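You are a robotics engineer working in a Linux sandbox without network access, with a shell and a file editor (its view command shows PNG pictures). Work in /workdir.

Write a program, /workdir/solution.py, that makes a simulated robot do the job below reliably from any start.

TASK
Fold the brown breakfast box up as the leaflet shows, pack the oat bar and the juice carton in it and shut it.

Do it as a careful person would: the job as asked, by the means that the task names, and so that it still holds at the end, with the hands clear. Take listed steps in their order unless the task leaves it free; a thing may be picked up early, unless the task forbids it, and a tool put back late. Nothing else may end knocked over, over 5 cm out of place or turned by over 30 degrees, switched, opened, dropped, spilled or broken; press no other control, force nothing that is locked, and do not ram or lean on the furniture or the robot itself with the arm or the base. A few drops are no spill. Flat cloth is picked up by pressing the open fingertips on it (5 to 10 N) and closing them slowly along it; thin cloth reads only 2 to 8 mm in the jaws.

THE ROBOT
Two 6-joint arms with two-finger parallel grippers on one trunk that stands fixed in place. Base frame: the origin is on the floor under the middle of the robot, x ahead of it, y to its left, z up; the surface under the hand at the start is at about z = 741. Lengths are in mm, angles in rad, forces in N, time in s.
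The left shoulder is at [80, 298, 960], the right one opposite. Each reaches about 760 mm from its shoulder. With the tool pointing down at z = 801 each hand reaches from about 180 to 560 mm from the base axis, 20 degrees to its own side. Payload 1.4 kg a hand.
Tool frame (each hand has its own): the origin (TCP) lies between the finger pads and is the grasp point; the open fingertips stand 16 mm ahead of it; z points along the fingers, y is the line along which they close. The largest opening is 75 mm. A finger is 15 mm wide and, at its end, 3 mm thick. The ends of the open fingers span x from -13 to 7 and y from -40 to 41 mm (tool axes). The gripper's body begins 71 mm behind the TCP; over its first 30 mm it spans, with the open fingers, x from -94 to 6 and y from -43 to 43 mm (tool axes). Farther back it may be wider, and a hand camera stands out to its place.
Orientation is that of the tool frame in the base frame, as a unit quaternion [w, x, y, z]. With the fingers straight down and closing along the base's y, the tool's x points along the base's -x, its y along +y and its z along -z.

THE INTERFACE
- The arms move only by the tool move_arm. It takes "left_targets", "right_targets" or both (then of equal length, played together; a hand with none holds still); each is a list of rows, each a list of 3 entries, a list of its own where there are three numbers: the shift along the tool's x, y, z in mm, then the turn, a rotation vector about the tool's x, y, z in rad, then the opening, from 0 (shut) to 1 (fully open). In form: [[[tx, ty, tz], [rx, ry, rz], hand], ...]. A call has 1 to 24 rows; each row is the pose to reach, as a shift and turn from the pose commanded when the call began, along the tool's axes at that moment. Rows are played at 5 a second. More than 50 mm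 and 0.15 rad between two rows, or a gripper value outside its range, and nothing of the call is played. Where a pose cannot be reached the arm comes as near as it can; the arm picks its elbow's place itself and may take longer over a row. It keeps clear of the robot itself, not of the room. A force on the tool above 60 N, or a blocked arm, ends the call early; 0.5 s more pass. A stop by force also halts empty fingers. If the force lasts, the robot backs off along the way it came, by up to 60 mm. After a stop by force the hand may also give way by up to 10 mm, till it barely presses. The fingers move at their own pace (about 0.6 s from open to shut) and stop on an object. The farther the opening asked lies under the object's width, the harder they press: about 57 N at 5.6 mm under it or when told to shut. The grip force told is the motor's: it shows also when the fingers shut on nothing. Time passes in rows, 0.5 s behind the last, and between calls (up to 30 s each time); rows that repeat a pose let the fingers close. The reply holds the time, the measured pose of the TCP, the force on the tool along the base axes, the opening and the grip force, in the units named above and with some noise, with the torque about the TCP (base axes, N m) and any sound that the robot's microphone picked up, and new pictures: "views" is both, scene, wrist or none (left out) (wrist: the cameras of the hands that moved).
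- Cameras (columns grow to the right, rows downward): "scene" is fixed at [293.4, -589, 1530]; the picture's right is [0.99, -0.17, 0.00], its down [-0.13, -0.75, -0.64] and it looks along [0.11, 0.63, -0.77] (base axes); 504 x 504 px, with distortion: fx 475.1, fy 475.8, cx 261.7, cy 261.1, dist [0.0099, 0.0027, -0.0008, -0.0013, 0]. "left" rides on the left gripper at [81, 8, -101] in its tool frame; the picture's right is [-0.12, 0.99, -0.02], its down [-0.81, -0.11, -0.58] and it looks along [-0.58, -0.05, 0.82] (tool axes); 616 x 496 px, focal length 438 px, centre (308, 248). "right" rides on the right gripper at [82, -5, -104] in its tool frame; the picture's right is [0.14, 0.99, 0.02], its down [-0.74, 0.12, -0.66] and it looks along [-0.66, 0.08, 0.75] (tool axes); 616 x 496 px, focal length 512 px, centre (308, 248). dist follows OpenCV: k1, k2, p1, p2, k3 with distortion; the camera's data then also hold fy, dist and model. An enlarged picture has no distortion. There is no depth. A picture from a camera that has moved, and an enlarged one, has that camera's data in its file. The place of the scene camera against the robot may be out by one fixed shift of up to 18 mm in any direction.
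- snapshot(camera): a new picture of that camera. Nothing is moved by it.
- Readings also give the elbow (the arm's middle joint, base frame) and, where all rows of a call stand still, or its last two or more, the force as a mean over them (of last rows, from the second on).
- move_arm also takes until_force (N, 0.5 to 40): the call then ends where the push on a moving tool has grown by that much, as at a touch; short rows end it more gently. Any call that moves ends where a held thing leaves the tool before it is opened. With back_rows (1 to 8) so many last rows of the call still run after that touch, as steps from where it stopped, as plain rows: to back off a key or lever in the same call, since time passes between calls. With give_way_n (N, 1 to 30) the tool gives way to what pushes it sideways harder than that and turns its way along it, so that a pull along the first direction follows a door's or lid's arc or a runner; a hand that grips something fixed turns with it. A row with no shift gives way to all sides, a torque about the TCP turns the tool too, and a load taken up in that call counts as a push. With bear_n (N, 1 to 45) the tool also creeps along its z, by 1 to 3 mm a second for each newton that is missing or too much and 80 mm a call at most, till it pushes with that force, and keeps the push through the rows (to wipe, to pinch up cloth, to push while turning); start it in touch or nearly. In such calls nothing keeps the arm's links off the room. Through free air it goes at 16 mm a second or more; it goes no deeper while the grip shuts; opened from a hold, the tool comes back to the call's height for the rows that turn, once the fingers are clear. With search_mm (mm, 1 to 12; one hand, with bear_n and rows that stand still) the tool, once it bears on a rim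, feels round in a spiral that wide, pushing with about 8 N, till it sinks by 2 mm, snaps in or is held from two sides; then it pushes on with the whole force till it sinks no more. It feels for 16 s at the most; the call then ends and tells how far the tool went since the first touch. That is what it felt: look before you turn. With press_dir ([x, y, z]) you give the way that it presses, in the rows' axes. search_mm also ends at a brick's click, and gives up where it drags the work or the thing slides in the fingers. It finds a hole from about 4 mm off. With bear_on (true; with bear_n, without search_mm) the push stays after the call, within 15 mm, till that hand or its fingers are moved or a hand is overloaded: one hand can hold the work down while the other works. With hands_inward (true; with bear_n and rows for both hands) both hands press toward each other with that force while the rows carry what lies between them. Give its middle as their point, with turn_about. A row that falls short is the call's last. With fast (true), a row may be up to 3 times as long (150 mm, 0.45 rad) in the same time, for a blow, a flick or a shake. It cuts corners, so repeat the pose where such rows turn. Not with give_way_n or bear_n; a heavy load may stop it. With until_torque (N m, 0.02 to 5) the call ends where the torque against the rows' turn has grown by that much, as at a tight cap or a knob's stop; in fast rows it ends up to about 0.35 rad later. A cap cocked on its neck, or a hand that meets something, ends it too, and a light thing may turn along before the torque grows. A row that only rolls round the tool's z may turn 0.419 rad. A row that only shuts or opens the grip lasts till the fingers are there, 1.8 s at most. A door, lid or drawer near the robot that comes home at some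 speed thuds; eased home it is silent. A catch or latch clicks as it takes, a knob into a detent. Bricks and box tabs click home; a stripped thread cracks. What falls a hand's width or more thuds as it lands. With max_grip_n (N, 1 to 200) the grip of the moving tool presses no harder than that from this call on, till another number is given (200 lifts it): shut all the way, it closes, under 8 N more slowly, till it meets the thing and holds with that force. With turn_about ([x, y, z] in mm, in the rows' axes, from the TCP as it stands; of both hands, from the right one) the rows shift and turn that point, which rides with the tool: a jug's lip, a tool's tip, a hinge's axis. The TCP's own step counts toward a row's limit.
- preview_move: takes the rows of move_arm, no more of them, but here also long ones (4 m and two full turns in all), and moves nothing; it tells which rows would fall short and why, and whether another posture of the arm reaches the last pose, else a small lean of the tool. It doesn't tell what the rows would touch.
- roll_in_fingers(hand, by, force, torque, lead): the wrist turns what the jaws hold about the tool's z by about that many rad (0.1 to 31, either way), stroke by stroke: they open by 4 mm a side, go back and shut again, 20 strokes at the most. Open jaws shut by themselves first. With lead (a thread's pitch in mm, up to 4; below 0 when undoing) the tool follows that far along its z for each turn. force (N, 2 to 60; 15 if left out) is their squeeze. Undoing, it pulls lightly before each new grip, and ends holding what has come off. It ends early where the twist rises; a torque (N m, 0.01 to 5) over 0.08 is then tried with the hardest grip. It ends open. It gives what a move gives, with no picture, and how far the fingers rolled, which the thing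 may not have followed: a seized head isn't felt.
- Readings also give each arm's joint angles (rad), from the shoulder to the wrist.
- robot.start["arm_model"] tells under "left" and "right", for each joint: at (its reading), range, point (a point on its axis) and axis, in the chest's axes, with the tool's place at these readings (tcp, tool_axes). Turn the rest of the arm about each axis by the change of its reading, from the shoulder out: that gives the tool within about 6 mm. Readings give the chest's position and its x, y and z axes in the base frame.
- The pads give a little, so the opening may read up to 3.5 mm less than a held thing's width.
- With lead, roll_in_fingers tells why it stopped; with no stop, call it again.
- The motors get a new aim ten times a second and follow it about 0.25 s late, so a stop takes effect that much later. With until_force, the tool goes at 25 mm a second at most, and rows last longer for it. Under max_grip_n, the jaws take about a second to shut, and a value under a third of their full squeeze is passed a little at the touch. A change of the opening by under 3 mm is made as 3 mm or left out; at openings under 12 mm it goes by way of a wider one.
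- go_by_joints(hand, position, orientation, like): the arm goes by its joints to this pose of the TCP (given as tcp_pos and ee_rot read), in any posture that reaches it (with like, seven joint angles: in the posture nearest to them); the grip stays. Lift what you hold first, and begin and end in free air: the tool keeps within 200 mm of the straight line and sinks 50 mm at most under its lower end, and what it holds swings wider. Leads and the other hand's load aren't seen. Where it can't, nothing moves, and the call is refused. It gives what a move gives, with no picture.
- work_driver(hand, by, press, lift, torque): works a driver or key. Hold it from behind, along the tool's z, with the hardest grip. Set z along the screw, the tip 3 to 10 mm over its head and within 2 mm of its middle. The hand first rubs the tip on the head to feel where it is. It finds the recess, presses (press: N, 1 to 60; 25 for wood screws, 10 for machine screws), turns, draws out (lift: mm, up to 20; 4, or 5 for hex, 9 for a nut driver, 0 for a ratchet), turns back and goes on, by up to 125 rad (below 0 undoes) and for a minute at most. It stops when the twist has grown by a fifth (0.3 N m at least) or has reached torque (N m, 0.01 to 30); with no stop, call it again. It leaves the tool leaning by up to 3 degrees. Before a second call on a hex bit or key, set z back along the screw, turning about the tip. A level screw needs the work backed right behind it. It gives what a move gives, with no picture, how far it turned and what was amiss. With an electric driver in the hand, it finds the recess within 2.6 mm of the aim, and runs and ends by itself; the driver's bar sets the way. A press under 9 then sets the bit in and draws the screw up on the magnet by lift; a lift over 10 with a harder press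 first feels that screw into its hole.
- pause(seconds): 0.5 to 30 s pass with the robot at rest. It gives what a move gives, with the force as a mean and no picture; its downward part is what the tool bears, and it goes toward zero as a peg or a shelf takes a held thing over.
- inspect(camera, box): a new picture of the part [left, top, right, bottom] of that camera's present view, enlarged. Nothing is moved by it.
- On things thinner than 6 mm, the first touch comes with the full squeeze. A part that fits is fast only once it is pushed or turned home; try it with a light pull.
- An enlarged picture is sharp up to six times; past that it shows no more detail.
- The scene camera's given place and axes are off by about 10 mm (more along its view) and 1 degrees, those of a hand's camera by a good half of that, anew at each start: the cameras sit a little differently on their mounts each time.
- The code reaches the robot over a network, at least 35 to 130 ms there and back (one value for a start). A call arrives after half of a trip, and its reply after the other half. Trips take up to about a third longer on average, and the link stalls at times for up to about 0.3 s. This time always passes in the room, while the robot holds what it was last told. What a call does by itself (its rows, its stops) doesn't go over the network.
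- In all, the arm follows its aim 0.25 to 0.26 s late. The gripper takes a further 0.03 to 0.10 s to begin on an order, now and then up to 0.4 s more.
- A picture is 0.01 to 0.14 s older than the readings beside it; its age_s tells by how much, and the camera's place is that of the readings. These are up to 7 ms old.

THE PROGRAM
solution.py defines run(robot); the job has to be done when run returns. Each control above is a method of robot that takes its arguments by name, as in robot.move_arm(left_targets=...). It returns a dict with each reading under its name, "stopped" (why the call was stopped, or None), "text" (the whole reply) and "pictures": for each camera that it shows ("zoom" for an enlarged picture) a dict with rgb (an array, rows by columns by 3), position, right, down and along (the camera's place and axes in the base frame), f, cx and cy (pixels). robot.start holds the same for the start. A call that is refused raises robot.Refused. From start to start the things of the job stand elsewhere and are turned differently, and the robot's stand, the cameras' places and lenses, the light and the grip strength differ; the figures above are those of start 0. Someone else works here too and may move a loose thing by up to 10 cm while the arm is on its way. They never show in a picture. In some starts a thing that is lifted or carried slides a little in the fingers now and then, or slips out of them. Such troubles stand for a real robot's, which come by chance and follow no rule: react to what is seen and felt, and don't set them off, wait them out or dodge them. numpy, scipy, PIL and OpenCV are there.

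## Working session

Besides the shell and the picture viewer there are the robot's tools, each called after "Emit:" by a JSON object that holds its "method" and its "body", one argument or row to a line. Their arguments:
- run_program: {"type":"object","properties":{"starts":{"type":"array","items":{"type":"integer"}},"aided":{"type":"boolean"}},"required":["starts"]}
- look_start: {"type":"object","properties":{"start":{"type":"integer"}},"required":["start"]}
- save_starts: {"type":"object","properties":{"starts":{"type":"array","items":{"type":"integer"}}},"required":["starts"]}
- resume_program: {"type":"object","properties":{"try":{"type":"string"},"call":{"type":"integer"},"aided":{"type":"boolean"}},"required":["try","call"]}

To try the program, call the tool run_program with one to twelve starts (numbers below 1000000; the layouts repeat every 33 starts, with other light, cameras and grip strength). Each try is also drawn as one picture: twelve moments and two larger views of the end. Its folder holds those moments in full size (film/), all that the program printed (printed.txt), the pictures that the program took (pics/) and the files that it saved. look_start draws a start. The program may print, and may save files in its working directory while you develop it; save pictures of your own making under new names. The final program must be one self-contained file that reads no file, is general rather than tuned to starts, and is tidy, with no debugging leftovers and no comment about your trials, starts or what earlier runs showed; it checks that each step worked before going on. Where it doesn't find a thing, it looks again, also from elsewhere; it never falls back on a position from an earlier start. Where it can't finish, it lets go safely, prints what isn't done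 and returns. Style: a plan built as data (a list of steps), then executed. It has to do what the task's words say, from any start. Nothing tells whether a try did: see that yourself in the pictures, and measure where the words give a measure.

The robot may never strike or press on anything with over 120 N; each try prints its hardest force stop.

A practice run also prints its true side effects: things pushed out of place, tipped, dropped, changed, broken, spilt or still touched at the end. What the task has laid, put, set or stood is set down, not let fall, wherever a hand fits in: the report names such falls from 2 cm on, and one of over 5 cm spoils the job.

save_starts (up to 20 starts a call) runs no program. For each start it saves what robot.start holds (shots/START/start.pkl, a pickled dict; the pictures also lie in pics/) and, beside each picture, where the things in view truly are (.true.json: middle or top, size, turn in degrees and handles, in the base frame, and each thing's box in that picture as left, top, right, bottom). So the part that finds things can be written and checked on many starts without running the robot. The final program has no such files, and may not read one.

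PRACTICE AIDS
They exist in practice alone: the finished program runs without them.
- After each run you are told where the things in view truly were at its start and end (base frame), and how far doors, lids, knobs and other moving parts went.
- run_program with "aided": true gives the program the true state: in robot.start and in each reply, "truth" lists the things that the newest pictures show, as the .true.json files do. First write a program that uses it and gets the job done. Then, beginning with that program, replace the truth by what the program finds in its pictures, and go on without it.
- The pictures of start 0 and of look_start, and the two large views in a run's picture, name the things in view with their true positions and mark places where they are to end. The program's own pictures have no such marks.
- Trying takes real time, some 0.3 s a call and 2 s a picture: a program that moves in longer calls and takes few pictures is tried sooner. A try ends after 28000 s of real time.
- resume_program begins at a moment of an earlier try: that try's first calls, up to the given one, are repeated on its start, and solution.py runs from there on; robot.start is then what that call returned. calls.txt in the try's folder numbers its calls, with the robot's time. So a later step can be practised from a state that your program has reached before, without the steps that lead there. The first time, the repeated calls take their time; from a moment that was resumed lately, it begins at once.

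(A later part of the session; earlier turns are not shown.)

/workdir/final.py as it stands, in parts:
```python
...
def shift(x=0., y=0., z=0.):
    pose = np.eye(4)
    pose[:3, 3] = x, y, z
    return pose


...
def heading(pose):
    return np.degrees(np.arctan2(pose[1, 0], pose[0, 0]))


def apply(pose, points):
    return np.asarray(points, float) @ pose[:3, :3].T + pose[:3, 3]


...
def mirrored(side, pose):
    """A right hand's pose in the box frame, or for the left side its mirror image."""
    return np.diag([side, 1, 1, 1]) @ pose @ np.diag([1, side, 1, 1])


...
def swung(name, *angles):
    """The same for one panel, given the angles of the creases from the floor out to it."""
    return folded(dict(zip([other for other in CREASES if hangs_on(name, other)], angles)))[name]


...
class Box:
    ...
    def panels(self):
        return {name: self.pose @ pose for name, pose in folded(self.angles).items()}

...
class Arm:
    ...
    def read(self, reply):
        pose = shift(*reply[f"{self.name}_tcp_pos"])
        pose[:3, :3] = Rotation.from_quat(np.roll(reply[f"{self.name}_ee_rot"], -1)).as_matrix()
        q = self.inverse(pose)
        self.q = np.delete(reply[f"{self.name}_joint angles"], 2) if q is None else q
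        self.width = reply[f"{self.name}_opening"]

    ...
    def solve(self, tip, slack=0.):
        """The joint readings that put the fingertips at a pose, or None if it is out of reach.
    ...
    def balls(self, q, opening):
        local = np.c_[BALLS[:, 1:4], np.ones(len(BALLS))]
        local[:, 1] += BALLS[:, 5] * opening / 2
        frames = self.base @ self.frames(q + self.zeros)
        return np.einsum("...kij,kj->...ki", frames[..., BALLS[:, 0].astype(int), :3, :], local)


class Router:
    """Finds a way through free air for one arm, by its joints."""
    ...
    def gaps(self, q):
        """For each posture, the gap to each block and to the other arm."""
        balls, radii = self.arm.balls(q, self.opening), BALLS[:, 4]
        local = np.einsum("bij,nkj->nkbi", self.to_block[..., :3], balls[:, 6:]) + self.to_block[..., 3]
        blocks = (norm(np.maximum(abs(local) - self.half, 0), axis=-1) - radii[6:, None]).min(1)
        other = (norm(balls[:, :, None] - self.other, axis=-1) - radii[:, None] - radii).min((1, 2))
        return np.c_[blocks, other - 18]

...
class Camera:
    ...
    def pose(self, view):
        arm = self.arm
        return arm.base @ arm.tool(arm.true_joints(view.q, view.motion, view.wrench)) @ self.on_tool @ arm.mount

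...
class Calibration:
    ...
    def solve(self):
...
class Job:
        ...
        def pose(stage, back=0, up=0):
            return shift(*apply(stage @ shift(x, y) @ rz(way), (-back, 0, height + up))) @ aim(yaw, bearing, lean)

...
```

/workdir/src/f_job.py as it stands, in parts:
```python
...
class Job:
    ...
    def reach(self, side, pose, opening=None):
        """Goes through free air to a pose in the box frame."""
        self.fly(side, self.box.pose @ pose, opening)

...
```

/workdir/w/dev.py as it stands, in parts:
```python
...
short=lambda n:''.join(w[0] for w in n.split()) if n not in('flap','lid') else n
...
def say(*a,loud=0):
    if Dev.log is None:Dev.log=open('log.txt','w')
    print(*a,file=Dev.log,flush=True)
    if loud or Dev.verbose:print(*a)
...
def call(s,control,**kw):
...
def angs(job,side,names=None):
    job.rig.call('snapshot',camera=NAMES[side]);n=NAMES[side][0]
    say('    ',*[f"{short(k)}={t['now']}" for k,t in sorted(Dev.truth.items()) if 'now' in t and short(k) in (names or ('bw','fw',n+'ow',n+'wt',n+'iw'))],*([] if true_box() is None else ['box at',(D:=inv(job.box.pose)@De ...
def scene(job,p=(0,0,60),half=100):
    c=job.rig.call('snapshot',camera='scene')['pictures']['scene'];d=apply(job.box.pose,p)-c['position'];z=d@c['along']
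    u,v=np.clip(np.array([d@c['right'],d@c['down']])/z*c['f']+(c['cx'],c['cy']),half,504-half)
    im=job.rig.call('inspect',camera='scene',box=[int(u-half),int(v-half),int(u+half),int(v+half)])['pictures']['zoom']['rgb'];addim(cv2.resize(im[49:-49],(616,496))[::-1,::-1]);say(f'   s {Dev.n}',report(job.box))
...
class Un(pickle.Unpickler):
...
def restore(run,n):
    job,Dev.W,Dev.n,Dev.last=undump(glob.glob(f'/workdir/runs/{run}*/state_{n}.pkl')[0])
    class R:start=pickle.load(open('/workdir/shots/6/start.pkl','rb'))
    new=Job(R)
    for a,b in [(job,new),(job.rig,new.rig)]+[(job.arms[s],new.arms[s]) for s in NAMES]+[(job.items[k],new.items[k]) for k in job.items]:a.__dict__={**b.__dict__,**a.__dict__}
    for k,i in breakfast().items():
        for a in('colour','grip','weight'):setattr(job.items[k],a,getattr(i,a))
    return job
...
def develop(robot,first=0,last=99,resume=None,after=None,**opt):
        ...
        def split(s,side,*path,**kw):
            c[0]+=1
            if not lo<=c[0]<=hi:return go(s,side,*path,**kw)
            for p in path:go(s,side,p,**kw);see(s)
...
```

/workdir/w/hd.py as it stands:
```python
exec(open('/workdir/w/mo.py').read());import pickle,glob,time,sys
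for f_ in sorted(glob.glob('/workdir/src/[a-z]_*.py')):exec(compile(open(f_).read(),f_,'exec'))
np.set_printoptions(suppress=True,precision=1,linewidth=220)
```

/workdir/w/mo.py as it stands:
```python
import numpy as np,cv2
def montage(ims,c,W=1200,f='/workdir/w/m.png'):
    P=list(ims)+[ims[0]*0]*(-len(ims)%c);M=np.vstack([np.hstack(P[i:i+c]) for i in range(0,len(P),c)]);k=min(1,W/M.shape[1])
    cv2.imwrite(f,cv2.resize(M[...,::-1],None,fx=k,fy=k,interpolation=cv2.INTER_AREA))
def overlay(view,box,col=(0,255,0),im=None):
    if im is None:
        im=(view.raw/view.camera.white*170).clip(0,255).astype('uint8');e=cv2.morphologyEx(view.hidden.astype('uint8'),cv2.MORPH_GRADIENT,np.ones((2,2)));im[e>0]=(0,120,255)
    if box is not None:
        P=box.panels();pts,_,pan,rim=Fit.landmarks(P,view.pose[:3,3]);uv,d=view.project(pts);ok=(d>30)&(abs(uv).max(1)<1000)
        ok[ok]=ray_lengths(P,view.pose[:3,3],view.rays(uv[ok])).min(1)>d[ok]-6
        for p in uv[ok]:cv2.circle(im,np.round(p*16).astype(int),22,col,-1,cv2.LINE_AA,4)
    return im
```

```bash
cd /workdir && ls runs/118_start51/state_* | tr '\n' ' '; cat > solution.py <<'E'
exec(open('/workdir/w/dev.py').read())
def t(job):
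    side=1
    def at(z, opening, down=0):
        return At(mirrored(side, shift(104.5, 24, z) @ rx(46) @ aim(-90)), opening, -down * Z)
    N=('bw','fw','row','rwt','riw','rfe','rbe')
    job.reach(1,at(110,30).pose,30)
    job.go(side, at(32, 24), at(21, 20), at(21, 20, 8), speed=25);angs(job,1,N)
    for opening, push in ((7.5, 14), (7, 24), (7, 32), (7,40)):
        job.go(side, at(21, opening, push - 4), *[at(21, opening, push)] * 10);angs(job,1,N)
        job.go(side, at(21, 14, push), dwell=6);angs(job,1,N)
        say('clicks',job.rig.clicks)
        if job.rig.clicks >= 2:
            break
    scene(job,(100,0,50),45)
    job.go(side, at(21, None), at(21, 24), At(), at(110, 24), speed=80);angs(job,1,N)
def run(robot):develop(robot,first=0,last=0,resume=('118_start51',290),after=t,verbose=1)
E
```

```text
runs/118_start51/state_0.pkl runs/118_start51/state_102.pkl runs/118_start51/state_121.pkl runs/118_start51/state_142.pkl runs/118_start51/state_146.pkl runs/118_start51/state_150.pkl runs/118_start51/state_188.pkl runs/118_start51/state_200.pkl runs/118_start51/state_211.pkl runs/118_start51/state_225.pkl runs/118_start51/state_244.pkl runs/118_start51/state_255.pkl runs/118_start51/state_290.pkl runs/118_start51/state_302.pkl runs/118_start51/state_329.pkl runs/118_start51/state_81.pkl runs/118_start51/state_last.pkl 
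```

Emit:
{"method": "resume_program", "body": {
  "try": "118_start51",
  "call": 290,
  "aided": true
}}

```text
start 51: the program ran to its end; ended at 763 s after 12 calls; force stops 0; side effects: togo back is still touched; togo left back ear is still touched; togo right side is still touched; togo right inner is still touched; picture: runs/123_start51/film.png
truly, at the start (base frame, mm): brown breakfast box middle [359.0, 132.0, 740.0], turned -102.0 degrees; oat bar middle [291.0, 489.0, 748.0], turned -36.0 degrees; brown breakfast box inside top [363.0, 132.0, 742.0], turned -102.0 degrees; juice carton middle [449.0, -300.0, 755.0], turned -154.0 degrees; brown breakfast box left front ear middle [291.0, 286.0, 740.0], turned to -0.0 degrees (shut 90.0, open 0.0); brown breakfast box left outer wall middle [390.0, 272.0, 740.0], turned to 0.0 degrees (shut 90.0, open 0.0); brown breakfast box left wall top middle [398.0, 309.0, 740.0], turned to 0.0 degrees (shut 90.0, open 0.0); brown breakfast box front wall middle [261.0, 154.0, 740.0], turned to 0.0 degrees (shut 90.0, open 0.0); brown breakfast box left inner wall middle [406.0, 345.0, 740.0], turned to 0.0 degrees (shut 90.0, open 0.0); brown breakfast box left back ear middle [486.0, 243.0, 740.0], turned to 0.0 degrees (shut 90.0, open 0.0); brown breakfast box back wall middle [458.0, 111.0, 740.0], turned to -0.0 degrees (shut 90.0, open 0.0); brown breakfast box right front ear middle [233.0, 22.0, 740.0], turned to -0.0 degrees (shut 90.0, open 0.0); brown breakfast box right inner wall middle [312.0, -81.0, 740.0], turned to 0.0 degrees (shut 90.0, open 0.0); brown breakfast box right outer wall middle [328.0, -7.0, 740.0], turned to 0.0 degrees (shut 90.0, open 0.0); brown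 breakfast box left lid wing middle [582.0, 209.0, 740.0], turned to 0.0 degrees (shut 90.0, open 0.0); brown breakfast box right wall top middle [320.0, -44.0, 740.0], turned to 0.0 degrees (shut 90.0, open 0.0)
truly, at the end (base frame, mm): brown breakfast box middle [482.0, -2.0, 740.0], turned -84.0 degrees; oat bar middle [579.0, 340.0, 748.0], turned 4.0 degrees; brown breakfast box inside top [486.0, -1.0, 742.0], turned -84.0 degrees; brown breakfast box right outer wall middle [493.0, -109.0, 775.0], turned to 90.0 degrees (shut 90.0, open 0.0); brown breakfast box right inner wall middle [492.0, -103.0, 777.0], turned to 110.0 degrees (shut 90.0, open 0.0); brown breakfast box right back ear middle [530.0, -102.0, 775.0], turned to 89.6 degrees (shut 90.0, open 0.0); brown breakfast box right wall top middle [493.0, -106.0, 810.0], turned to 70.0 degrees (shut 90.0, open 0.0); brown breakfast box left back ear middle [535.0, 140.0, 773.0], turned to 0.4 degrees (shut 90.0, open 0.0); brown breakfast box right front ear middle [455.0, -110.0, 774.0], turned to 89.6 degrees (shut 90.0, open 0.0); brown breakfast box left lid wing middle [542.0, 128.0, 875.0], turned to 0.0 degrees (shut 90.0, open 0.0); brown breakfast box left outer wall middle [467.0, 141.0, 740.0], turned to 0.5 degrees (shut 90.0, open 0.0); brown breakfast box back wall middle [550.0, 5.0, 775.0], turned to 87.3 degrees (shut 90.0, open 0.0); brown breakfast box left wall top middle [463.0, 178.0, 741.0], turned to 1.2 degrees (shut 90.0, open 0.0); brown breakfast box right lid wing middle [567.0, -117.0, 875.0], turned to 0.0 degrees (shut 90.0, open 0.0); brown breakfast box lid middle [554.0, 6.0, 874.0], turned to -0.1 degrees (shut 90.0, open 0.0); brown breakfast box front wall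 middle [415.0, -9.0, 774.0], turned to 88.3 degrees (shut 90.0, open 0.0)
truly, parts that move: brown breakfast box left front ear turns from 90 (shut) to 0 (open) degrees: -0 at the start, -76.2 to 1.3 on the way, -43.4 at the end; brown breakfast box left outer wall turns from 90 (shut) to 0 (open) degrees: 0 at the start, -0.6 to 2.1 on the way, 0.5 at the end; brown breakfast box left wall top turns from 90 (shut) to 0 (open) degrees: 0 at the start, 0 to 5.5 on the way, 1.2 at the end; brown breakfast box front wall turns from 90 (shut) to 0 (open) degrees: 0 at the start, -0.9 to 161.9 on the way, 88.3 at the end; brown breakfast box left inner wall turns from 90 (shut) to 0 (open) degrees: 0 at the start, 0 to 1.8 on the way, 1.2 at the end; brown breakfast box left back ear turns from 90 (shut) to 0 (open) degrees: 0 at the start, -3.4 to 0.7 on the way, 0.4 at the end; brown breakfast box back wall turns from 90 (shut) to 0 (open) degrees: -0 at the start, -0 to 95.5 on the way, 87.3 at the end; brown breakfast box right front ear turns from 90 (shut) to 0 (open) degrees: -0 at the start, -76.2 to 141.6 on the way, 89.6 at the end
== 290: end
292 r [104  24  21] e[-2.8 -0.5 -1.1] f[ 0.4 -0.3 -7.9] w20.6
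     bw=87.5 rbe=89.6 rfe=89.6 riw=108.4 row=89.8 rwt=69.7 box at [-1.3  0.9 -2.5] 0.0
294 r [104  24  21] e[-3.4 -0.3 -1.5] f[  0.7  -1.1 -12.6] w8.8
     bw=87.5 rbe=89.8 rfe=89.8 riw=110.3 row=90.2 rwt=69.7 box at [-1.3  0.9 -2.5] 0.0
296 r [104  24  21] e[-4.3  0.1 -1.1] f[  0.9  -1.6 -12. ] w13.7
     bw=87.5 rbe=89.6 rfe=89.6 riw=109.1 row=89.9 rwt=69.6 box at [-1.3  0.9 -2.5] 0.0
clicks 0
298 r [104  24  21] e[-5.3  0.7 -2.4] f[  1.4  -3.2 -20.4] w9.4
     bw=87.5 rbe=90.5 rfe=90.4 riw=110.4 row=90.4 rwt=68.6 box at [-1.3  0.9 -2.5] 0.0
300 r [104  24  21] e[-6.1  0.5 -2.9] f[  1.6  -3.5 -19.8] w13.5
     bw=87.5 rbe=89.6 rfe=89.6 riw=108.9 row=89.8 rwt=69.8 box at [-1.3  0.9 -2.5] 0.0
clicks 0
   !! 302 ['stops so far: 1', 'stopped in row 11 (right hand): the arm was blocked']
TROUBLE 302 stopped in row 11 (right hand): the arm was blocked; the commanded pose is now the measured one ['go:48', 'together:52', 'move:318']
```

```bash
cd /workdir && cat > solution.py <<'E'
exec(open('/workdir/w/dev.py').read())
def t(job):
    side=1
    def at(z, opening, down=0):
        return At(mirrored(side, shift(104.5, 24, z) @ rx(46) @ aim(-90)), opening, -down * Z, .065*down*X)
    N=('row','rwt','riw')
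    job.reach(1,at(110,30).pose,30)
    job.go(side, at(32, 24), at(21, 20), at(21, 20, 8), speed=25);angs(job,1,N)
    for opening, push in ((7.5, 14), (7, 24), (7, 30), (7,36), (7,42)):
        job.go(side, at(21, opening, push - 4), *[at(21, opening, push)] * 10);angs(job,1,N)
        r=job.rig.call('pause',seconds=.5);say(r['right_ft_force'],r['right_moment'])
        job.go(side, at(21, 14, push), dwell=6);angs(job,1,N)
        say('clicks',job.rig.clicks)
        if job.rig.clicks >= 2:
            break
    job.go(side, at(21, None), at(21, 24), At(), at(110, 24), speed=80);angs(job,1,N)
def run(robot):develop(robot,first=0,last=0,resume=('118_start51',290),after=t,verbose=1,joints=1)
E
```

```text
(no output)
```

Emit:
{"method": "resume_program", "body": {
  "try": "118_start51",
  "call": 290,
  "aided": true
}}

```text
start 51: the program ran to its end; ended at 759 s after 10 calls; force stops 0; side effects: togo back is still touched; togo left back ear is still touched; picture: runs/124_start51/film.png
truly, at the start (base frame, mm): brown breakfast box middle [359.0, 132.0, 740.0], turned -102.0 degrees; oat bar middle [291.0, 489.0, 748.0], turned -36.0 degrees; brown breakfast box inside top [363.0, 132.0, 742.0], turned -102.0 degrees; juice carton middle [449.0, -300.0, 755.0], turned -154.0 degrees; brown breakfast box left front ear middle [291.0, 286.0, 740.0], turned to -0.0 degrees (shut 90.0, open 0.0); brown breakfast box left outer wall middle [390.0, 272.0, 740.0], turned to 0.0 degrees (shut 90.0, open 0.0); brown breakfast box left wall top middle [398.0, 309.0, 740.0], turned to 0.0 degrees (shut 90.0, open 0.0); brown breakfast box front wall middle [261.0, 154.0, 740.0], turned to 0.0 degrees (shut 90.0, open 0.0); brown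 breakfast box left inner wall middle [406.0, 345.0, 740.0], turned to 0.0 degrees (shut 90.0, open 0.0); brown breakfast box left back ear middle [486.0, 243.0, 740.0], turned to 0.0 degrees (shut 90.0, open 0.0); brown breakfast box back wall middle [458.0, 111.0, 740.0], turned to -0.0 degrees (shut 90.0, open 0.0); brown breakfast box right front ear middle [233.0, 22.0, 740.0], turned to -0.0 degrees (shut 90.0, open 0.0); brown breakfast box right inner wall middle [312.0, -81.0, 740.0], turned to 0.0 degrees (shut 90.0, open 0.0); brown breakfast box right outer wall middle [328.0, -7.0, 740.0], turned to 0.0 degrees (shut 90.0, open 0.0); brown breakfast box left lid wing middle [582.0, 209.0, 740.0], turned to 0.0 degrees (shut 90.0, open 0.0); brown breakfast box right wall top middle [320.0, -44.0, 740.0], turned to 0.0 degrees (shut 90.0, open 0.0)
truly, at the end (base frame, mm): brown breakfast box middle [484.0, -1.0, 740.0], turned -84.0 degrees; oat bar middle [579.0, 340.0, 748.0], turned 4.0 degrees; brown breakfast box inside top [488.0, 0.0, 742.0], turned -84.0 degrees; brown breakfast box left back ear middle [536.0, 141.0, 773.0], turned to 0.0 degrees (shut 90.0, open 0.0); brown breakfast box right wall top middle [496.0, -105.0, 810.0], turned to 81.6 degrees (shut 90.0, open 0.0); brown breakfast box right lid wing middle [570.0, -115.0, 875.0], turned to 0.0 degrees (shut 90.0, open 0.0); brown breakfast box left lid wing middle [542.0, 130.0, 875.0], turned to 0.0 degrees (shut 90.0, open 0.0); brown breakfast box right inner wall middle [496.0, -102.0, 776.0], turned to 97.8 degrees (shut 90.0, open 0.0); brown breakfast box right outer wall middle [496.0, -109.0, 775.0], turned to 89.6 degrees (shut 90.0, open 0.0); brown breakfast box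 left outer wall middle [468.0, 141.0, 740.0], turned to 0.5 degrees (shut 90.0, open 0.0); brown breakfast box back wall middle [552.0, 7.0, 775.0], turned to 87.6 degrees (shut 90.0, open 0.0); brown breakfast box lid middle [556.0, 7.0, 874.0], turned to -0.1 degrees (shut 90.0, open 0.0); brown breakfast box left wall top middle [464.0, 179.0, 741.0], turned to 1.2 degrees (shut 90.0, open 0.0); brown breakfast box left inner wall middle [460.0, 216.0, 743.0], turned to 1.2 degrees (shut 90.0, open 0.0); brown breakfast box front wall middle [417.0, -8.0, 774.0], turned to 88.3 degrees (shut 90.0, open 0.0); brown breakfast box tuck flap middle [560.0, 8.0, 970.0], turned to 0.0 degrees (shut 90.0, open 0.0)
truly, parts that move: brown breakfast box left front ear turns from 90 (shut) to 0 (open) degrees: -0 at the start, -43.4 to -0 on the way, -43.4 at the end; brown breakfast box left outer wall turns from 90 (shut) to 0 (open) degrees: 0 at the start, 0 to 0.5 on the way, 0.5 at the end; brown breakfast box left wall top turns from 90 (shut) to 0 (open) degrees: 0 at the start, 0 to 1.2 on the way, 1.2 at the end; brown breakfast box front wall turns from 90 (shut) to 0 (open) degrees: 0 at the start, 0 to 88.3 on the way, 88.3 at the end; brown breakfast box left inner wall turns from 90 (shut) to 0 (open) degrees: 0 at the start, 0 to 1.2 on the way, 1.2 at the end; brown breakfast box left back ear turns from 90 (shut) to 0 (open) degrees: 0 at the start, 0 to 0 on the way, 0 at the end; brown breakfast box back wall turns from 90 (shut) to 0 (open) degrees: -0 at the start, -0 to 87.6 on the way, 87.6 at the end; brown breakfast box right front ear turns from 90 (shut) to 0 (open) degrees: -0 at the start, -0 to 89.7 on the way, 89.6 at the end
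== 290: end
292 r [104  24  21] e[-1.5 -0.6 -1.1] f[ 0.4  0.6 -5.9] w20.6 rot[-0.1  0.  -0.1]
     q[ 0.5  0.7  2.  -0.3  1.8  0.3] lack[-4. -3.  3. -2. -3. -6.] lead[ 2. 55. 40. 48.  8.  4.] m[ 0.8  1.   1.  -1.   0.9  0.9]

     riw=108.4 row=89.8 rwt=69.8 box at [-1.3  1.2 -2.5] 0.3
294 r [104  24  21] e[-2.1  0.3 -1.5] f[ 0.9 -0.7 -8.5] w9.2 rot[ 0.1  0.3 -0.1]
     q[ 0.5  0.7  2.  -0.4  1.8  0.3] lack[-3. -6.  2.  7. -0. -7.] lead[  3.  78.  56. 118.   8.   1.] m[ 0.8  1.   1.  -1.   0.9  0.9]

     riw=108.4 row=90.1 rwt=71.7 box at [-1.3  1.  -2.5] 0.0
[1.9, 0.2, 12.5] [-0.02, 0.46, 0.05]
   !! 297 ['heard: click, click']
297 r [104  24  21] e[-4.  -0.  -2.2] f[ 1.2 -0.9 -8.4] w13.9 rot[0.1 0.6 0.1]
     q[ 0.5  0.7  2.  -0.4  1.8  0.3] lack[-6. -9.  1. 12.  4. -8.] lead[  1.  76.  55. 122.  12.  -1.] m[ 0.8  1.   1.  -1.   0.9  0.9]

     riw=97.8 row=89.6 rwt=81.5 box at [-1.3  1.  -2.5] 0.0
clicks 2
299 r [104  24 110] e[-2.6  2.6  3.6] f[ 0.3 -0.1 -0.6] w24.1 rot[ 1.   0.6 -0.1]
     q[ 0.5  0.4  1.9 -0.1  1.8  0.3] lack[-3.  4. -2. 17. -0. -5.] lead[  6. -28. -22.  42.  17.  11.] m[ 1. -1. -1.  1.  1.  1.]

     riw=97.8 row=89.6 rwt=81.6 box at [-1.3  1.  -2.5] 0.0
== 300: end2
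done 41s
```

```bash
cd /workdir && for f in runs/118_*/log.txt; do echo $f $(grep -oE '[rl](wt|iw)=[0-9]+\([0-9]+\)' $f | tail -6 | sort -u| tr '\n' ' '); done; ls runs/118_start33 | grep -v -e '^o[0-9]' -e '^fit' -e '^state'
```

```text
runs/118_start12/log.txt liw=90(95) liw=90(96) lwt=90(84) riw=90(97) rwt=90(83)
runs/118_start33/log.txt liw=90(89) liw=90(94) lwt=90(86)
runs/118_start35/log.txt riw=90(86) rwt=90(94)
runs/118_start36/log.txt liw=90(97) lwt=90(82) riw=90(94) rwt=90(86)
runs/118_start37/log.txt liw=90(85) lwt=90(95) riw=90(96) rwt=90(84)
runs/118_start39/log.txt liw=90(94) lwt=90(85) riw=90(96) rwt=90(83)
runs/118_start40/log.txt liw=90(96) lwt=90(84) riw=90(94) rwt=90(85)
runs/118_start41/log.txt liw=90(94) lwt=90(86)
runs/118_start42/log.txt liw=90(96) lwt=90(84) riw=90(85) rwt=90(95)
runs/118_start43/log.txt liw=90(95) lwt=90(85)
runs/118_start49/log.txt liw=90(85) lwt=90(95)
runs/118_start51/log.txt riw=61(66) riw=90(109) rwt=53(44) rwt=53(49) rwt=90(69) rwt=90(70)
calls.txt
film
film.png
log.txt
m.png
pics
printed.txt
solution.py
```

```bash
cd /workdir && for f in runs/118_*/log.txt; do echo $(echo $f | cut -d/ -f2) $(grep -B1 -m1 '== .*: 9 ' $f | head -1 | grep -oE '(fw|rbe|rfe)=[-0-9]+\([-0-9]+\)' | tr '\n' ' ') $(sed -n '/== .*: 9 /,/== .*: 10 /p' $f | grep -E '^[0-9]+ r \[ *(7[0-9]|1[45][0-9]) ' | head -2 | sed -E 's/ +/ /g; s/w0.0//') $(sed -n '/== .*: 9 /,/== .*: 10 /p' $f | grep -m1 '#' | grep -oE 'moved[^E]*|rbe=[-0-9]+\([-0-9]+\)'); done; for f in runs/118_*/log.txt; do echo $(echo $f | cut -d/ -f2) $(sed -n '/== .*: 13 /,/== .*: 14 /p' $f | grep -E '^[0-9]+ l \[ *-(7[0-9]) ' | head -1 | sed -E 's/ +/ /g; s/w0.0//') $(sed -n '/== .*: 13 /,/== .*: 14 /p' $f | grep -m1 '#' | grep -oE 'moved[^E]*|lbe=[-0-9]+\([-0-9]+\)'); done
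```

```text
118_start12 fw=97(97) rfe=-43(-43) 219 r [148 82 20] e[-5.1 -5. 4.4] f[1.6 0.8 1.9] 220 r [73 42 23] e[-3. 5.4 2.8] f[ 2.6 -2.2 4.1] moved [-1.2 0.1 1.2] 0.3 rbe=96(93)
118_start33 fw=94(93) rfe=-31(-30) 216 r [148 82 20] e[-5.6 -1.8 9. ] f[1.7 0.3 1.5] 217 r [73 42 23] e[-2.9 2.9 2.8] f[ 2.2 -1.7 3.7] moved [ 0.3 -4.5 1.7] 0.6 rbe=98(95)
118_start35 fw=88(90) rfe=-12(-12) 242 r [148 82 20] e[-4.5 -5.2 -1. ] f[1.1 1.1 1.3] 243 r [73 42 23] e[-1. -0.3 -0.6] f[ 1.3 -0.3 2. ] moved [-3. -2.3 -2.8] 1.2 rbe=91(83)
118_start36 fw=98(97) rfe=-44(-44) 276 r [148 82 20] e[-2.3 -1.4 2. ] f[0.1 2.3 0.4] 277 r [73 42 23] e[-1.4 2.9 2.8] f[ 1.6 -0.8 2.8] moved [-0.5 0.8 1.7] 0.4 rbe=94(89)
118_start37 fw=97(97) rfe=-44(-44) 218 r [148 83 20] e[-4.8 0.8 10.3] f[1.3 0.9 1.1] 219 r [73 42 23] e[-1.2 1. 0.1] f[1. 0.2 1.9] moved [0. 2.8 1.5] 0.8 rbe=92(87)
118_start39 fw=97(97) rfe=-43(-43) 227 r [148 82 20] e[-6.8 -3.1 -0.4] f[ 2.2 -0.4 1.6] 228 r [73 42 23] e[1.2 2.4 0. ] f[0.5 0.2 1.4] moved [-4.2 -0.9 0.2] 0.0 rbe=91(86)
118_start40 fw=97(96) rfe=-42(-42) 229 r [148 82 20] e[-7.4 -5.1 1.6] f[2.3 0.2 2. ] 230 r [73 42 23] e[-1.4 4.9 5.9] f[ 1.1 -0.4 1.7] moved [-0.6 -1. 1.8] 0.2 rbe=97(93)
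118_start41 fw=97(96) rfe=-39(-39) 258 r [149 80 21] e[-5.5 0.8 9.7] f[1.5 0.7 1. ] 259 r [73 42 23] e[-1.6 2.3 2.3] f[ 1.1 -0. 1.7] moved [-1.2 -1.5 1.6] 0.1 rbe=94(90)
118_start42 fw=98(97) rfe=-44(-44) 235 r [148 81 21] e[-4.4 -1.5 6.6] f[0.9 1.5 0.8] 236 r [73 42 23] e[-1.3 0.4 -0.8] f[0.9 0.4 2. ] moved [-1.9 2. 0.3] 0.8 rbe=89(85)
118_start43 fw=97(97) rfe=-44(-44) 221 r [148 82 20] e[-5.5 -3.9 4.7] f[1.6 0.4 1.4] 222 r [73 42 23] e[ -6.1 -17.1 -13.2] f[1.6 2.8 1.4] moved [-5.8 14.7 2.7] 2.3
118_start49 fw=98(97) rfe=-44(-44) 224 r [148 82 20] e[-1.5 -4.1 -3.5] f[ 0.7 -0.3 0.9] 225 r [73 42 23] e[-1.1 4.9 4.6] f[ 1.1 -0.3 2.1] moved [-0.9 2.8 1.3] 0.7 rbe=95(89)
118_start51 fw=98(97) rfe=-44(-44) 215 r [148 82 20] e[-0.8 -2.9 -0.5] f[0.3 0.3 0.7] 216 r [73 42 23] e[ -4.7 -15.2 -11.5] f[1.7 2.1 2.3] moved [-7.2 14.2 2.9] 2.8 rbe=53(53)
118_start12 278 l [-73 42 23] e[-1.6 -1.6 -1.8] f[-1.4 -0.2 2.9] moved [-0.5 1.2 1.4] -0.4 lbe=86(83)
118_start33 276 l [-73 42 23] e[-1.4 -0.6 -0.4] f[-0.5 0.7 1.4] moved [0.7 1. 0.5] -0.8 lbe=85(84)
118_start35 313 l [-73 41 22] e[-0.7 -3. -4.2] f[-1.9 -0.5 3.7] moved [0.7 0.2 0.9] -0.7 lbe=86(83)
118_start36 334 l [-73 42 22] e[-2.2 1. -0.3] f[0.2 1.2 0.6] moved [-1.4 0.4 1.4] -0.5 lbe=90(87)
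118_start37 280 l [-73 42 23] e[ 0.2 -2.5 -1.3] f[-1.6 0.1 3.4] moved [-0.3 0.2 1. ] 0.4 lbe=89(86)
118_start39 287 l [-73 42 22] e[-3.4 -0.4 -1.8] f[-0.5 0.3 2. ] moved [-1.3 -0.2 1.3] -0.1 lbe=87(85)
118_start40 289 l [-73 42 23] e[-2.4 -2.1 -3.1] f[-0.7 0.4 1.9] moved [-0.8 1.6 1.2] -0.6 lbe=87(83)
118_start41 327 l [-73 42 23] e[-1.8 -0.7 0.1] f[0.1 1.4 0.6] moved [0.2 2.2 1.3] -0.7 lbe=85(83)
118_start42 299 l [-73 42 22] e[ 0.1 0.7 -0.2] f[-1. 0.3 1.9] moved [2.2 2.4 1.1] -0.7 lbe=82(84)
118_start43 318 l [-73 42 23] e[1.2 0.8 0.6] f[-1.1 0.4 2.2] moved [-0.1 2.1 1.2] -0.4 lbe=89(86)
118_start49 298 l [-73 42 22] e[-0.3 -1.1 -1.3] f[-0.7 0.8 1.7] moved [0.2 0.6 0.8] 0.1 lbe=89(87)
118_start51
```

```bash
cd /workdir && cat w/hd.py; cat > w/t17.py <<'E'
exec(open('/workdir/w/dev.py').read())
def dist(job,arm,q,opening=0,skip=()):
    B=arm.balls(q,opening);out=[]
    for n,P in job.box.panels().items():
        if n in skip:continue
        L=apply(inv(P),B);d=np.array([np.hypot(max(0,-cv2.pointPolygonTest(PANELS[n].outline.astype('f'),(float(x),float(y)),True)),max(0,abs(z-1.5)-1.5)) for x,y,z in L])-BALLS[:,4]
        out.append((round(d.min()),short(n),tuple(BALLS[d.argmin(),:4].astype(int).tolist())))
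    return sorted(out)[:3]
if __name__=='__main__':
  for run,n in (('118_start51',211),('118_start43',217),('118_start39',223)):
    job=restore(run,n);side=end=1;A=job.box.angles;A['back wall']=86;ear='right back ear';arm=job.arms[1]
    print(run,job.box.pose[:3,3],heading(job.box.pose))
    for angle in np.linspace(12,147,9)[3:]:
        point = apply(swung(ear, 86, angle), (side * (105 + 41), end * (66.5 + 20), -2.5))
        way = [np.interp(angle, (0, 45, 100, 145), column) for column in zip(*EAR_AIMS[end])]
        T=job.box.pose@shift(*point) @ mirrored(side, aim(*way));q=arm.solve(T,SLACK);A[ear]=angle
        print(round(angle),q.round(2).tolist(),dist(job,arm,q,skip=(ear,'floor')))
E
python w/t17.py
```

```text
exec(open('/workdir/w/mo.py').read());import pickle,glob,time,sys
for f_ in sorted(glob.glob('/workdir/src/[a-z]_*.py')):exec(compile(open(f_).read(),f_,'exec'))
np.set_printoptions(suppress=True,precision=1,linewidth=220)
118_start51 [474.9 -12.4 740.6] -86.73698486993995
63 [0.03, 0.99, 1.49, 0.35, 0.73, 0.59] [(24, 'row', (6, 0, -1, 9)), (34, 'bw', (6, 0, 1, 9)), (34, 'rw', (6, -8, 30, -86))]
80 [0.06, 0.9, 1.68, 0.12, 0.78, 0.75] [(25, 'row', (6, 0, -1, 9)), (27, 'rw', (6, -45, 30, -86)), (32, 'bw', (6, 0, 1, 9))]
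96 [0.1, 0.84, 1.82, -0.08, 0.86, 0.89] [(23, 'rw', (6, -45, 30, -86)), (25, 'row', (6, 0, -1, 9)), (31, 'bw', (6, 0, 1, 9))]
113 [0.16, 0.78, 1.95, -0.25, 1.01, 0.99] [(17, 'rw', (6, -82, 30, -86)), (28, 'row', (6, 0, -1, 9)), (30, 'bw', (6, 0, 1, 9))]
130 [0.24, 0.73, 2.01, -0.34, 1.19, 1.05] [(5, 'rw', (6, -82, 30, -86)), (25, 'bw', (6, 0, 1, 9)), (32, 'lid', (6, -10, 4, -22))]
147 [0.31, 0.72, 2.0, -0.34, 1.36, 1.09] [(3, 'rw', (6, -82, 30, -86)), (16, 'bw', (6, 0, 1, 9)), (26, 'lid', (6, -40, 8, -50))]
118_start43 [474.5 -14.8 732.8] -86.78754970839118
63 [0.04, 1.03, 1.44, 0.43, 0.75, 0.61] [(26, 'row', (6, 0, -1, 9)), (33, 'bw', (6, 0, 1, 9)), (33, 'rw', (6, -8, 30, -86))]
80 [0.07, 0.94, 1.64, 0.19, 0.8, 0.77] [(26, 'rw', (6, -45, 30, -86)), (27, 'row', (6, 0, -1, 9)), (32, 'bw', (6, 0, 1, 9))]
96 [0.1, 0.88, 1.78, -0.01, 0.88, 0.91] [(22, 'rw', (6, -45, 30, -86)), (27, 'row', (6, 0, -1, 9)), (31, 'bw', (6, 0, 1, 9))]
113 [0.17, 0.81, 1.91, -0.19, 1.02, 1.01] [(16, 'rw', (6, -82, 30, -86)), (29, 'bw', (6, 0, 1, 9)), (30, 'row', (6, 0, -1, 9))]
130 [0.24, 0.77, 1.97, -0.28, 1.21, 1.07] [(4, 'rw', (6, -82, 30, -86)), (24, 'bw', (6, 0, 1, 9)), (32, 'lid', (6, -10, 4, -22))]
147 [0.31, 0.75, 1.97, -0.28, 1.37, 1.11] [(3, 'rw', (6, -82, 30, -86)), (16, 'bw', (6, 0, 1, 9)), (25, 'lid', (6, -10, 4, -22))]
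118_start39 [477.4 -18.1 738.4] -85.24782409766556
63 [0.01, 1.1, 1.3, 0.49, 0.75, 0.59] [(25, 'row', (6, 0, -1, 9)), (34, 'bw', (6, 0, 1, 9)), (34, 'rw', (6, -45, 30, -86))]
80 [0.04, 0.99, 1.52, 0.24, 0.8, 0.74] [(25, 'row', (6, 0, -1, 9)), (28, 'rw', (6, -45, 30, -86)), (33, 'bw', (6, 0, 1, 9))]
96 [0.08, 0.92, 1.68, 0.03, 0.87, 0.89] [(24, 'rw', (6, -45, 30, -86)), (26, 'row', (6, 0, -1, 9)), (32, 'bw', (6, 0, 1, 9))]
113 [0.13, 0.85, 1.82, -0.16, 1.01, 0.99] [(17, 'rw', (6, -82, 30, -86)), (29, 'row', (6, 0, -1, 9)), (30, 'bw', (6, 0, 1, 9))]
130 [0.2, 0.8, 1.9, -0.27, 1.19, 1.06] [(6, 'rw', (6, -82, 30, -86)), (25, 'bw', (6, 0, 1, 9)), (33, 'lid', (6, -10, 4, -22))]
147 [0.27, 0.78, 1.9, -0.28, 1.35, 1.1] [(4, 'rw', (6, -82, 30, -86)), (17, 'bw', (6, 0, 1, 9)), (26, 'lid', (6, -10, 4, -22))]
```

```bash
cd /workdir && cat > w/t18.py <<'E'
exec(open('/workdir/w/t17.py').read().split("if __name__")[0])
J={1:restore('118_start51',211),-1:restore('118_start39',int([l for l in open('runs/118_start39/log.txt') if ': 13 ' in l][0].split()[1][:-1]))}
def test(aims):
  print(aims)
  for side,job in J.items():
    A=job.box.angles;A['back wall']=86+2*(side<0);A['front wall']=98 if side>0 else 89;ear=NAMES[side]+' back ear';arm=job.arms[side];o=[]
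    for angle in np.linspace(12,147,9)[4:]:
        point = apply(swung(ear, A['back wall'], angle), (side * (105 + 41), (66.5 + 20), -2.5))
        way = [np.interp(angle, (0, 45, 100, 145), column) for column in zip(*aims)]
        T=job.box.pose@shift(*point) @ mirrored(side, aim(*way));q=arm.solve(T,0);A[ear]=angle
        o.append(None if q is None else [d[:2] for d in dist(job,arm,q,skip=(ear,'floor','back wall',NAMES[side]+' outer wall'))[:2]])
    print('  ',side,str(o).replace("'",''),q.round(2).tolist(),Router(arm,job.arms[-side],[],0).gaps(q[None]).round())
for a in ([(-130, -30, 47), (-135, -60, 42)],[(-135, -35, 47), (-150, -65, 42)],[(-135, -40, 47), (-150, -75, 42)],[(-140, -40, 47), (-160, -70, 42)],[(-135, -35, 47), (-145, -70, 44)]):
    test(EAR_AIMS[1][:2]+a)
E
python w/t18.py
```

```text
[(-115, -14, 54), (-115, -8, 49), (-130, -30, 47), (-135, -60, 42)]
   1 [[(27, rw), (43, riw)], [(23, rw), (45, lid)], [(17, rw), (38, lid)], [(5, rw), (32, lid)], [(3, rw), (26, lid)]] [0.31, 0.72, 2.0, -0.34, 1.36, 1.09] [[214. 143.]]
   -1 [[(27, lw), (40, liw)], [(22, lw), (43, liw)], [(16, lw), (37, lid)], [(2, lw), (31, lid)], [(0, lw), (24, lid)]] [0.38, 0.65, 2.19, -0.5, 1.44, 1.21] [[163.  73.]]
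[(-115, -14, 54), (-115, -8, 49), (-135, -35, 47), (-150, -65, 42)]
   1 [[(30, rw), (42, riw)], [(29, rw), (44, rfe)], [(26, rw), (40, lid)], [(19, rw), (28, rfe)], [(15, rw), (18, fw)]] [0.32, 0.71, 2.06, -0.4, 1.43, 1.35] [[202. 143.]]
   -1 [[(29, lw), (40, liw)], [(27, lw), (43, liw)], [(25, lw), (39, lid)], [(16, lw), (34, fw)], [(12, lw), (26, fw)]] [0.4, 0.64, 2.24, -0.54, 1.52, 1.46] [[149.  52.]]
[(-115, -14, 54), (-115, -8, 49), (-135, -40, 47), (-150, -75, 42)]
   1 [[(31, rw), (45, rwt)], [(31, rw), (41, rfe)], [(25, rw), (39, fw)], [(21, fw), (21, rfe)], [(13, fw), (14, rfe)]] [0.38, 0.68, 2.08, -0.4, 1.58, 1.34] [[194. 142.]]
   -1 [[(29, lw), (43, liw)], [(29, lw), (41, lfe)], [(24, lw), (36, fw)], [(20, lw), (26, fw)], [(20, fw), (20, lw)]] [0.46, 0.62, 2.23, -0.51, 1.67, 1.46] [[145.  38.]]
[(-115, -14, 54), (-115, -8, 49), (-140, -40, 47), (-160, -70, 42)]
   1 [[(33, rw), (42, riw)], [(34, rw), (46, rfe)], [(34, rw), (37, rfe)], [(19, fw), (19, rfe)], [(11, fw), (12, rfe)]] [0.35, 0.7, 2.1, -0.44, 1.5, 1.52] [[191. 142.]]
   -1 [[(32, lw), (39, liw)], [(32, lw), (43, liw)], [(32, lw), (41, fw)], [(24, fw), (25, lfe)], [(18, fw), (19, lfe)]] [0.43, 0.64, 2.27, -0.57, 1.6, 1.64] [[139.  39.]]
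[(-115, -14, 54), (-115, -8, 49), (-135, -35, 47), (-145, -70, 44)]
   1 [[(30, rw), (42, riw)], [(29, rw), (44, rfe)], [(25, rw), (41, lid)], [(19, rw), (26, rfe)], [(15, fw), (16, rfe)]] [0.35, 0.69, 2.09, -0.46, 1.5, 1.26] [[192. 142.]]
   -1 [[(29, lw), (40, liw)], [(27, lw), (43, liw)], [(23, lw), (40, fw)], [(16, lw), (32, fw)], [(17, lw), (22, fw)]] [0.44, 0.64, 2.26, -0.59, 1.6, 1.38] [[141.  51.]]
```

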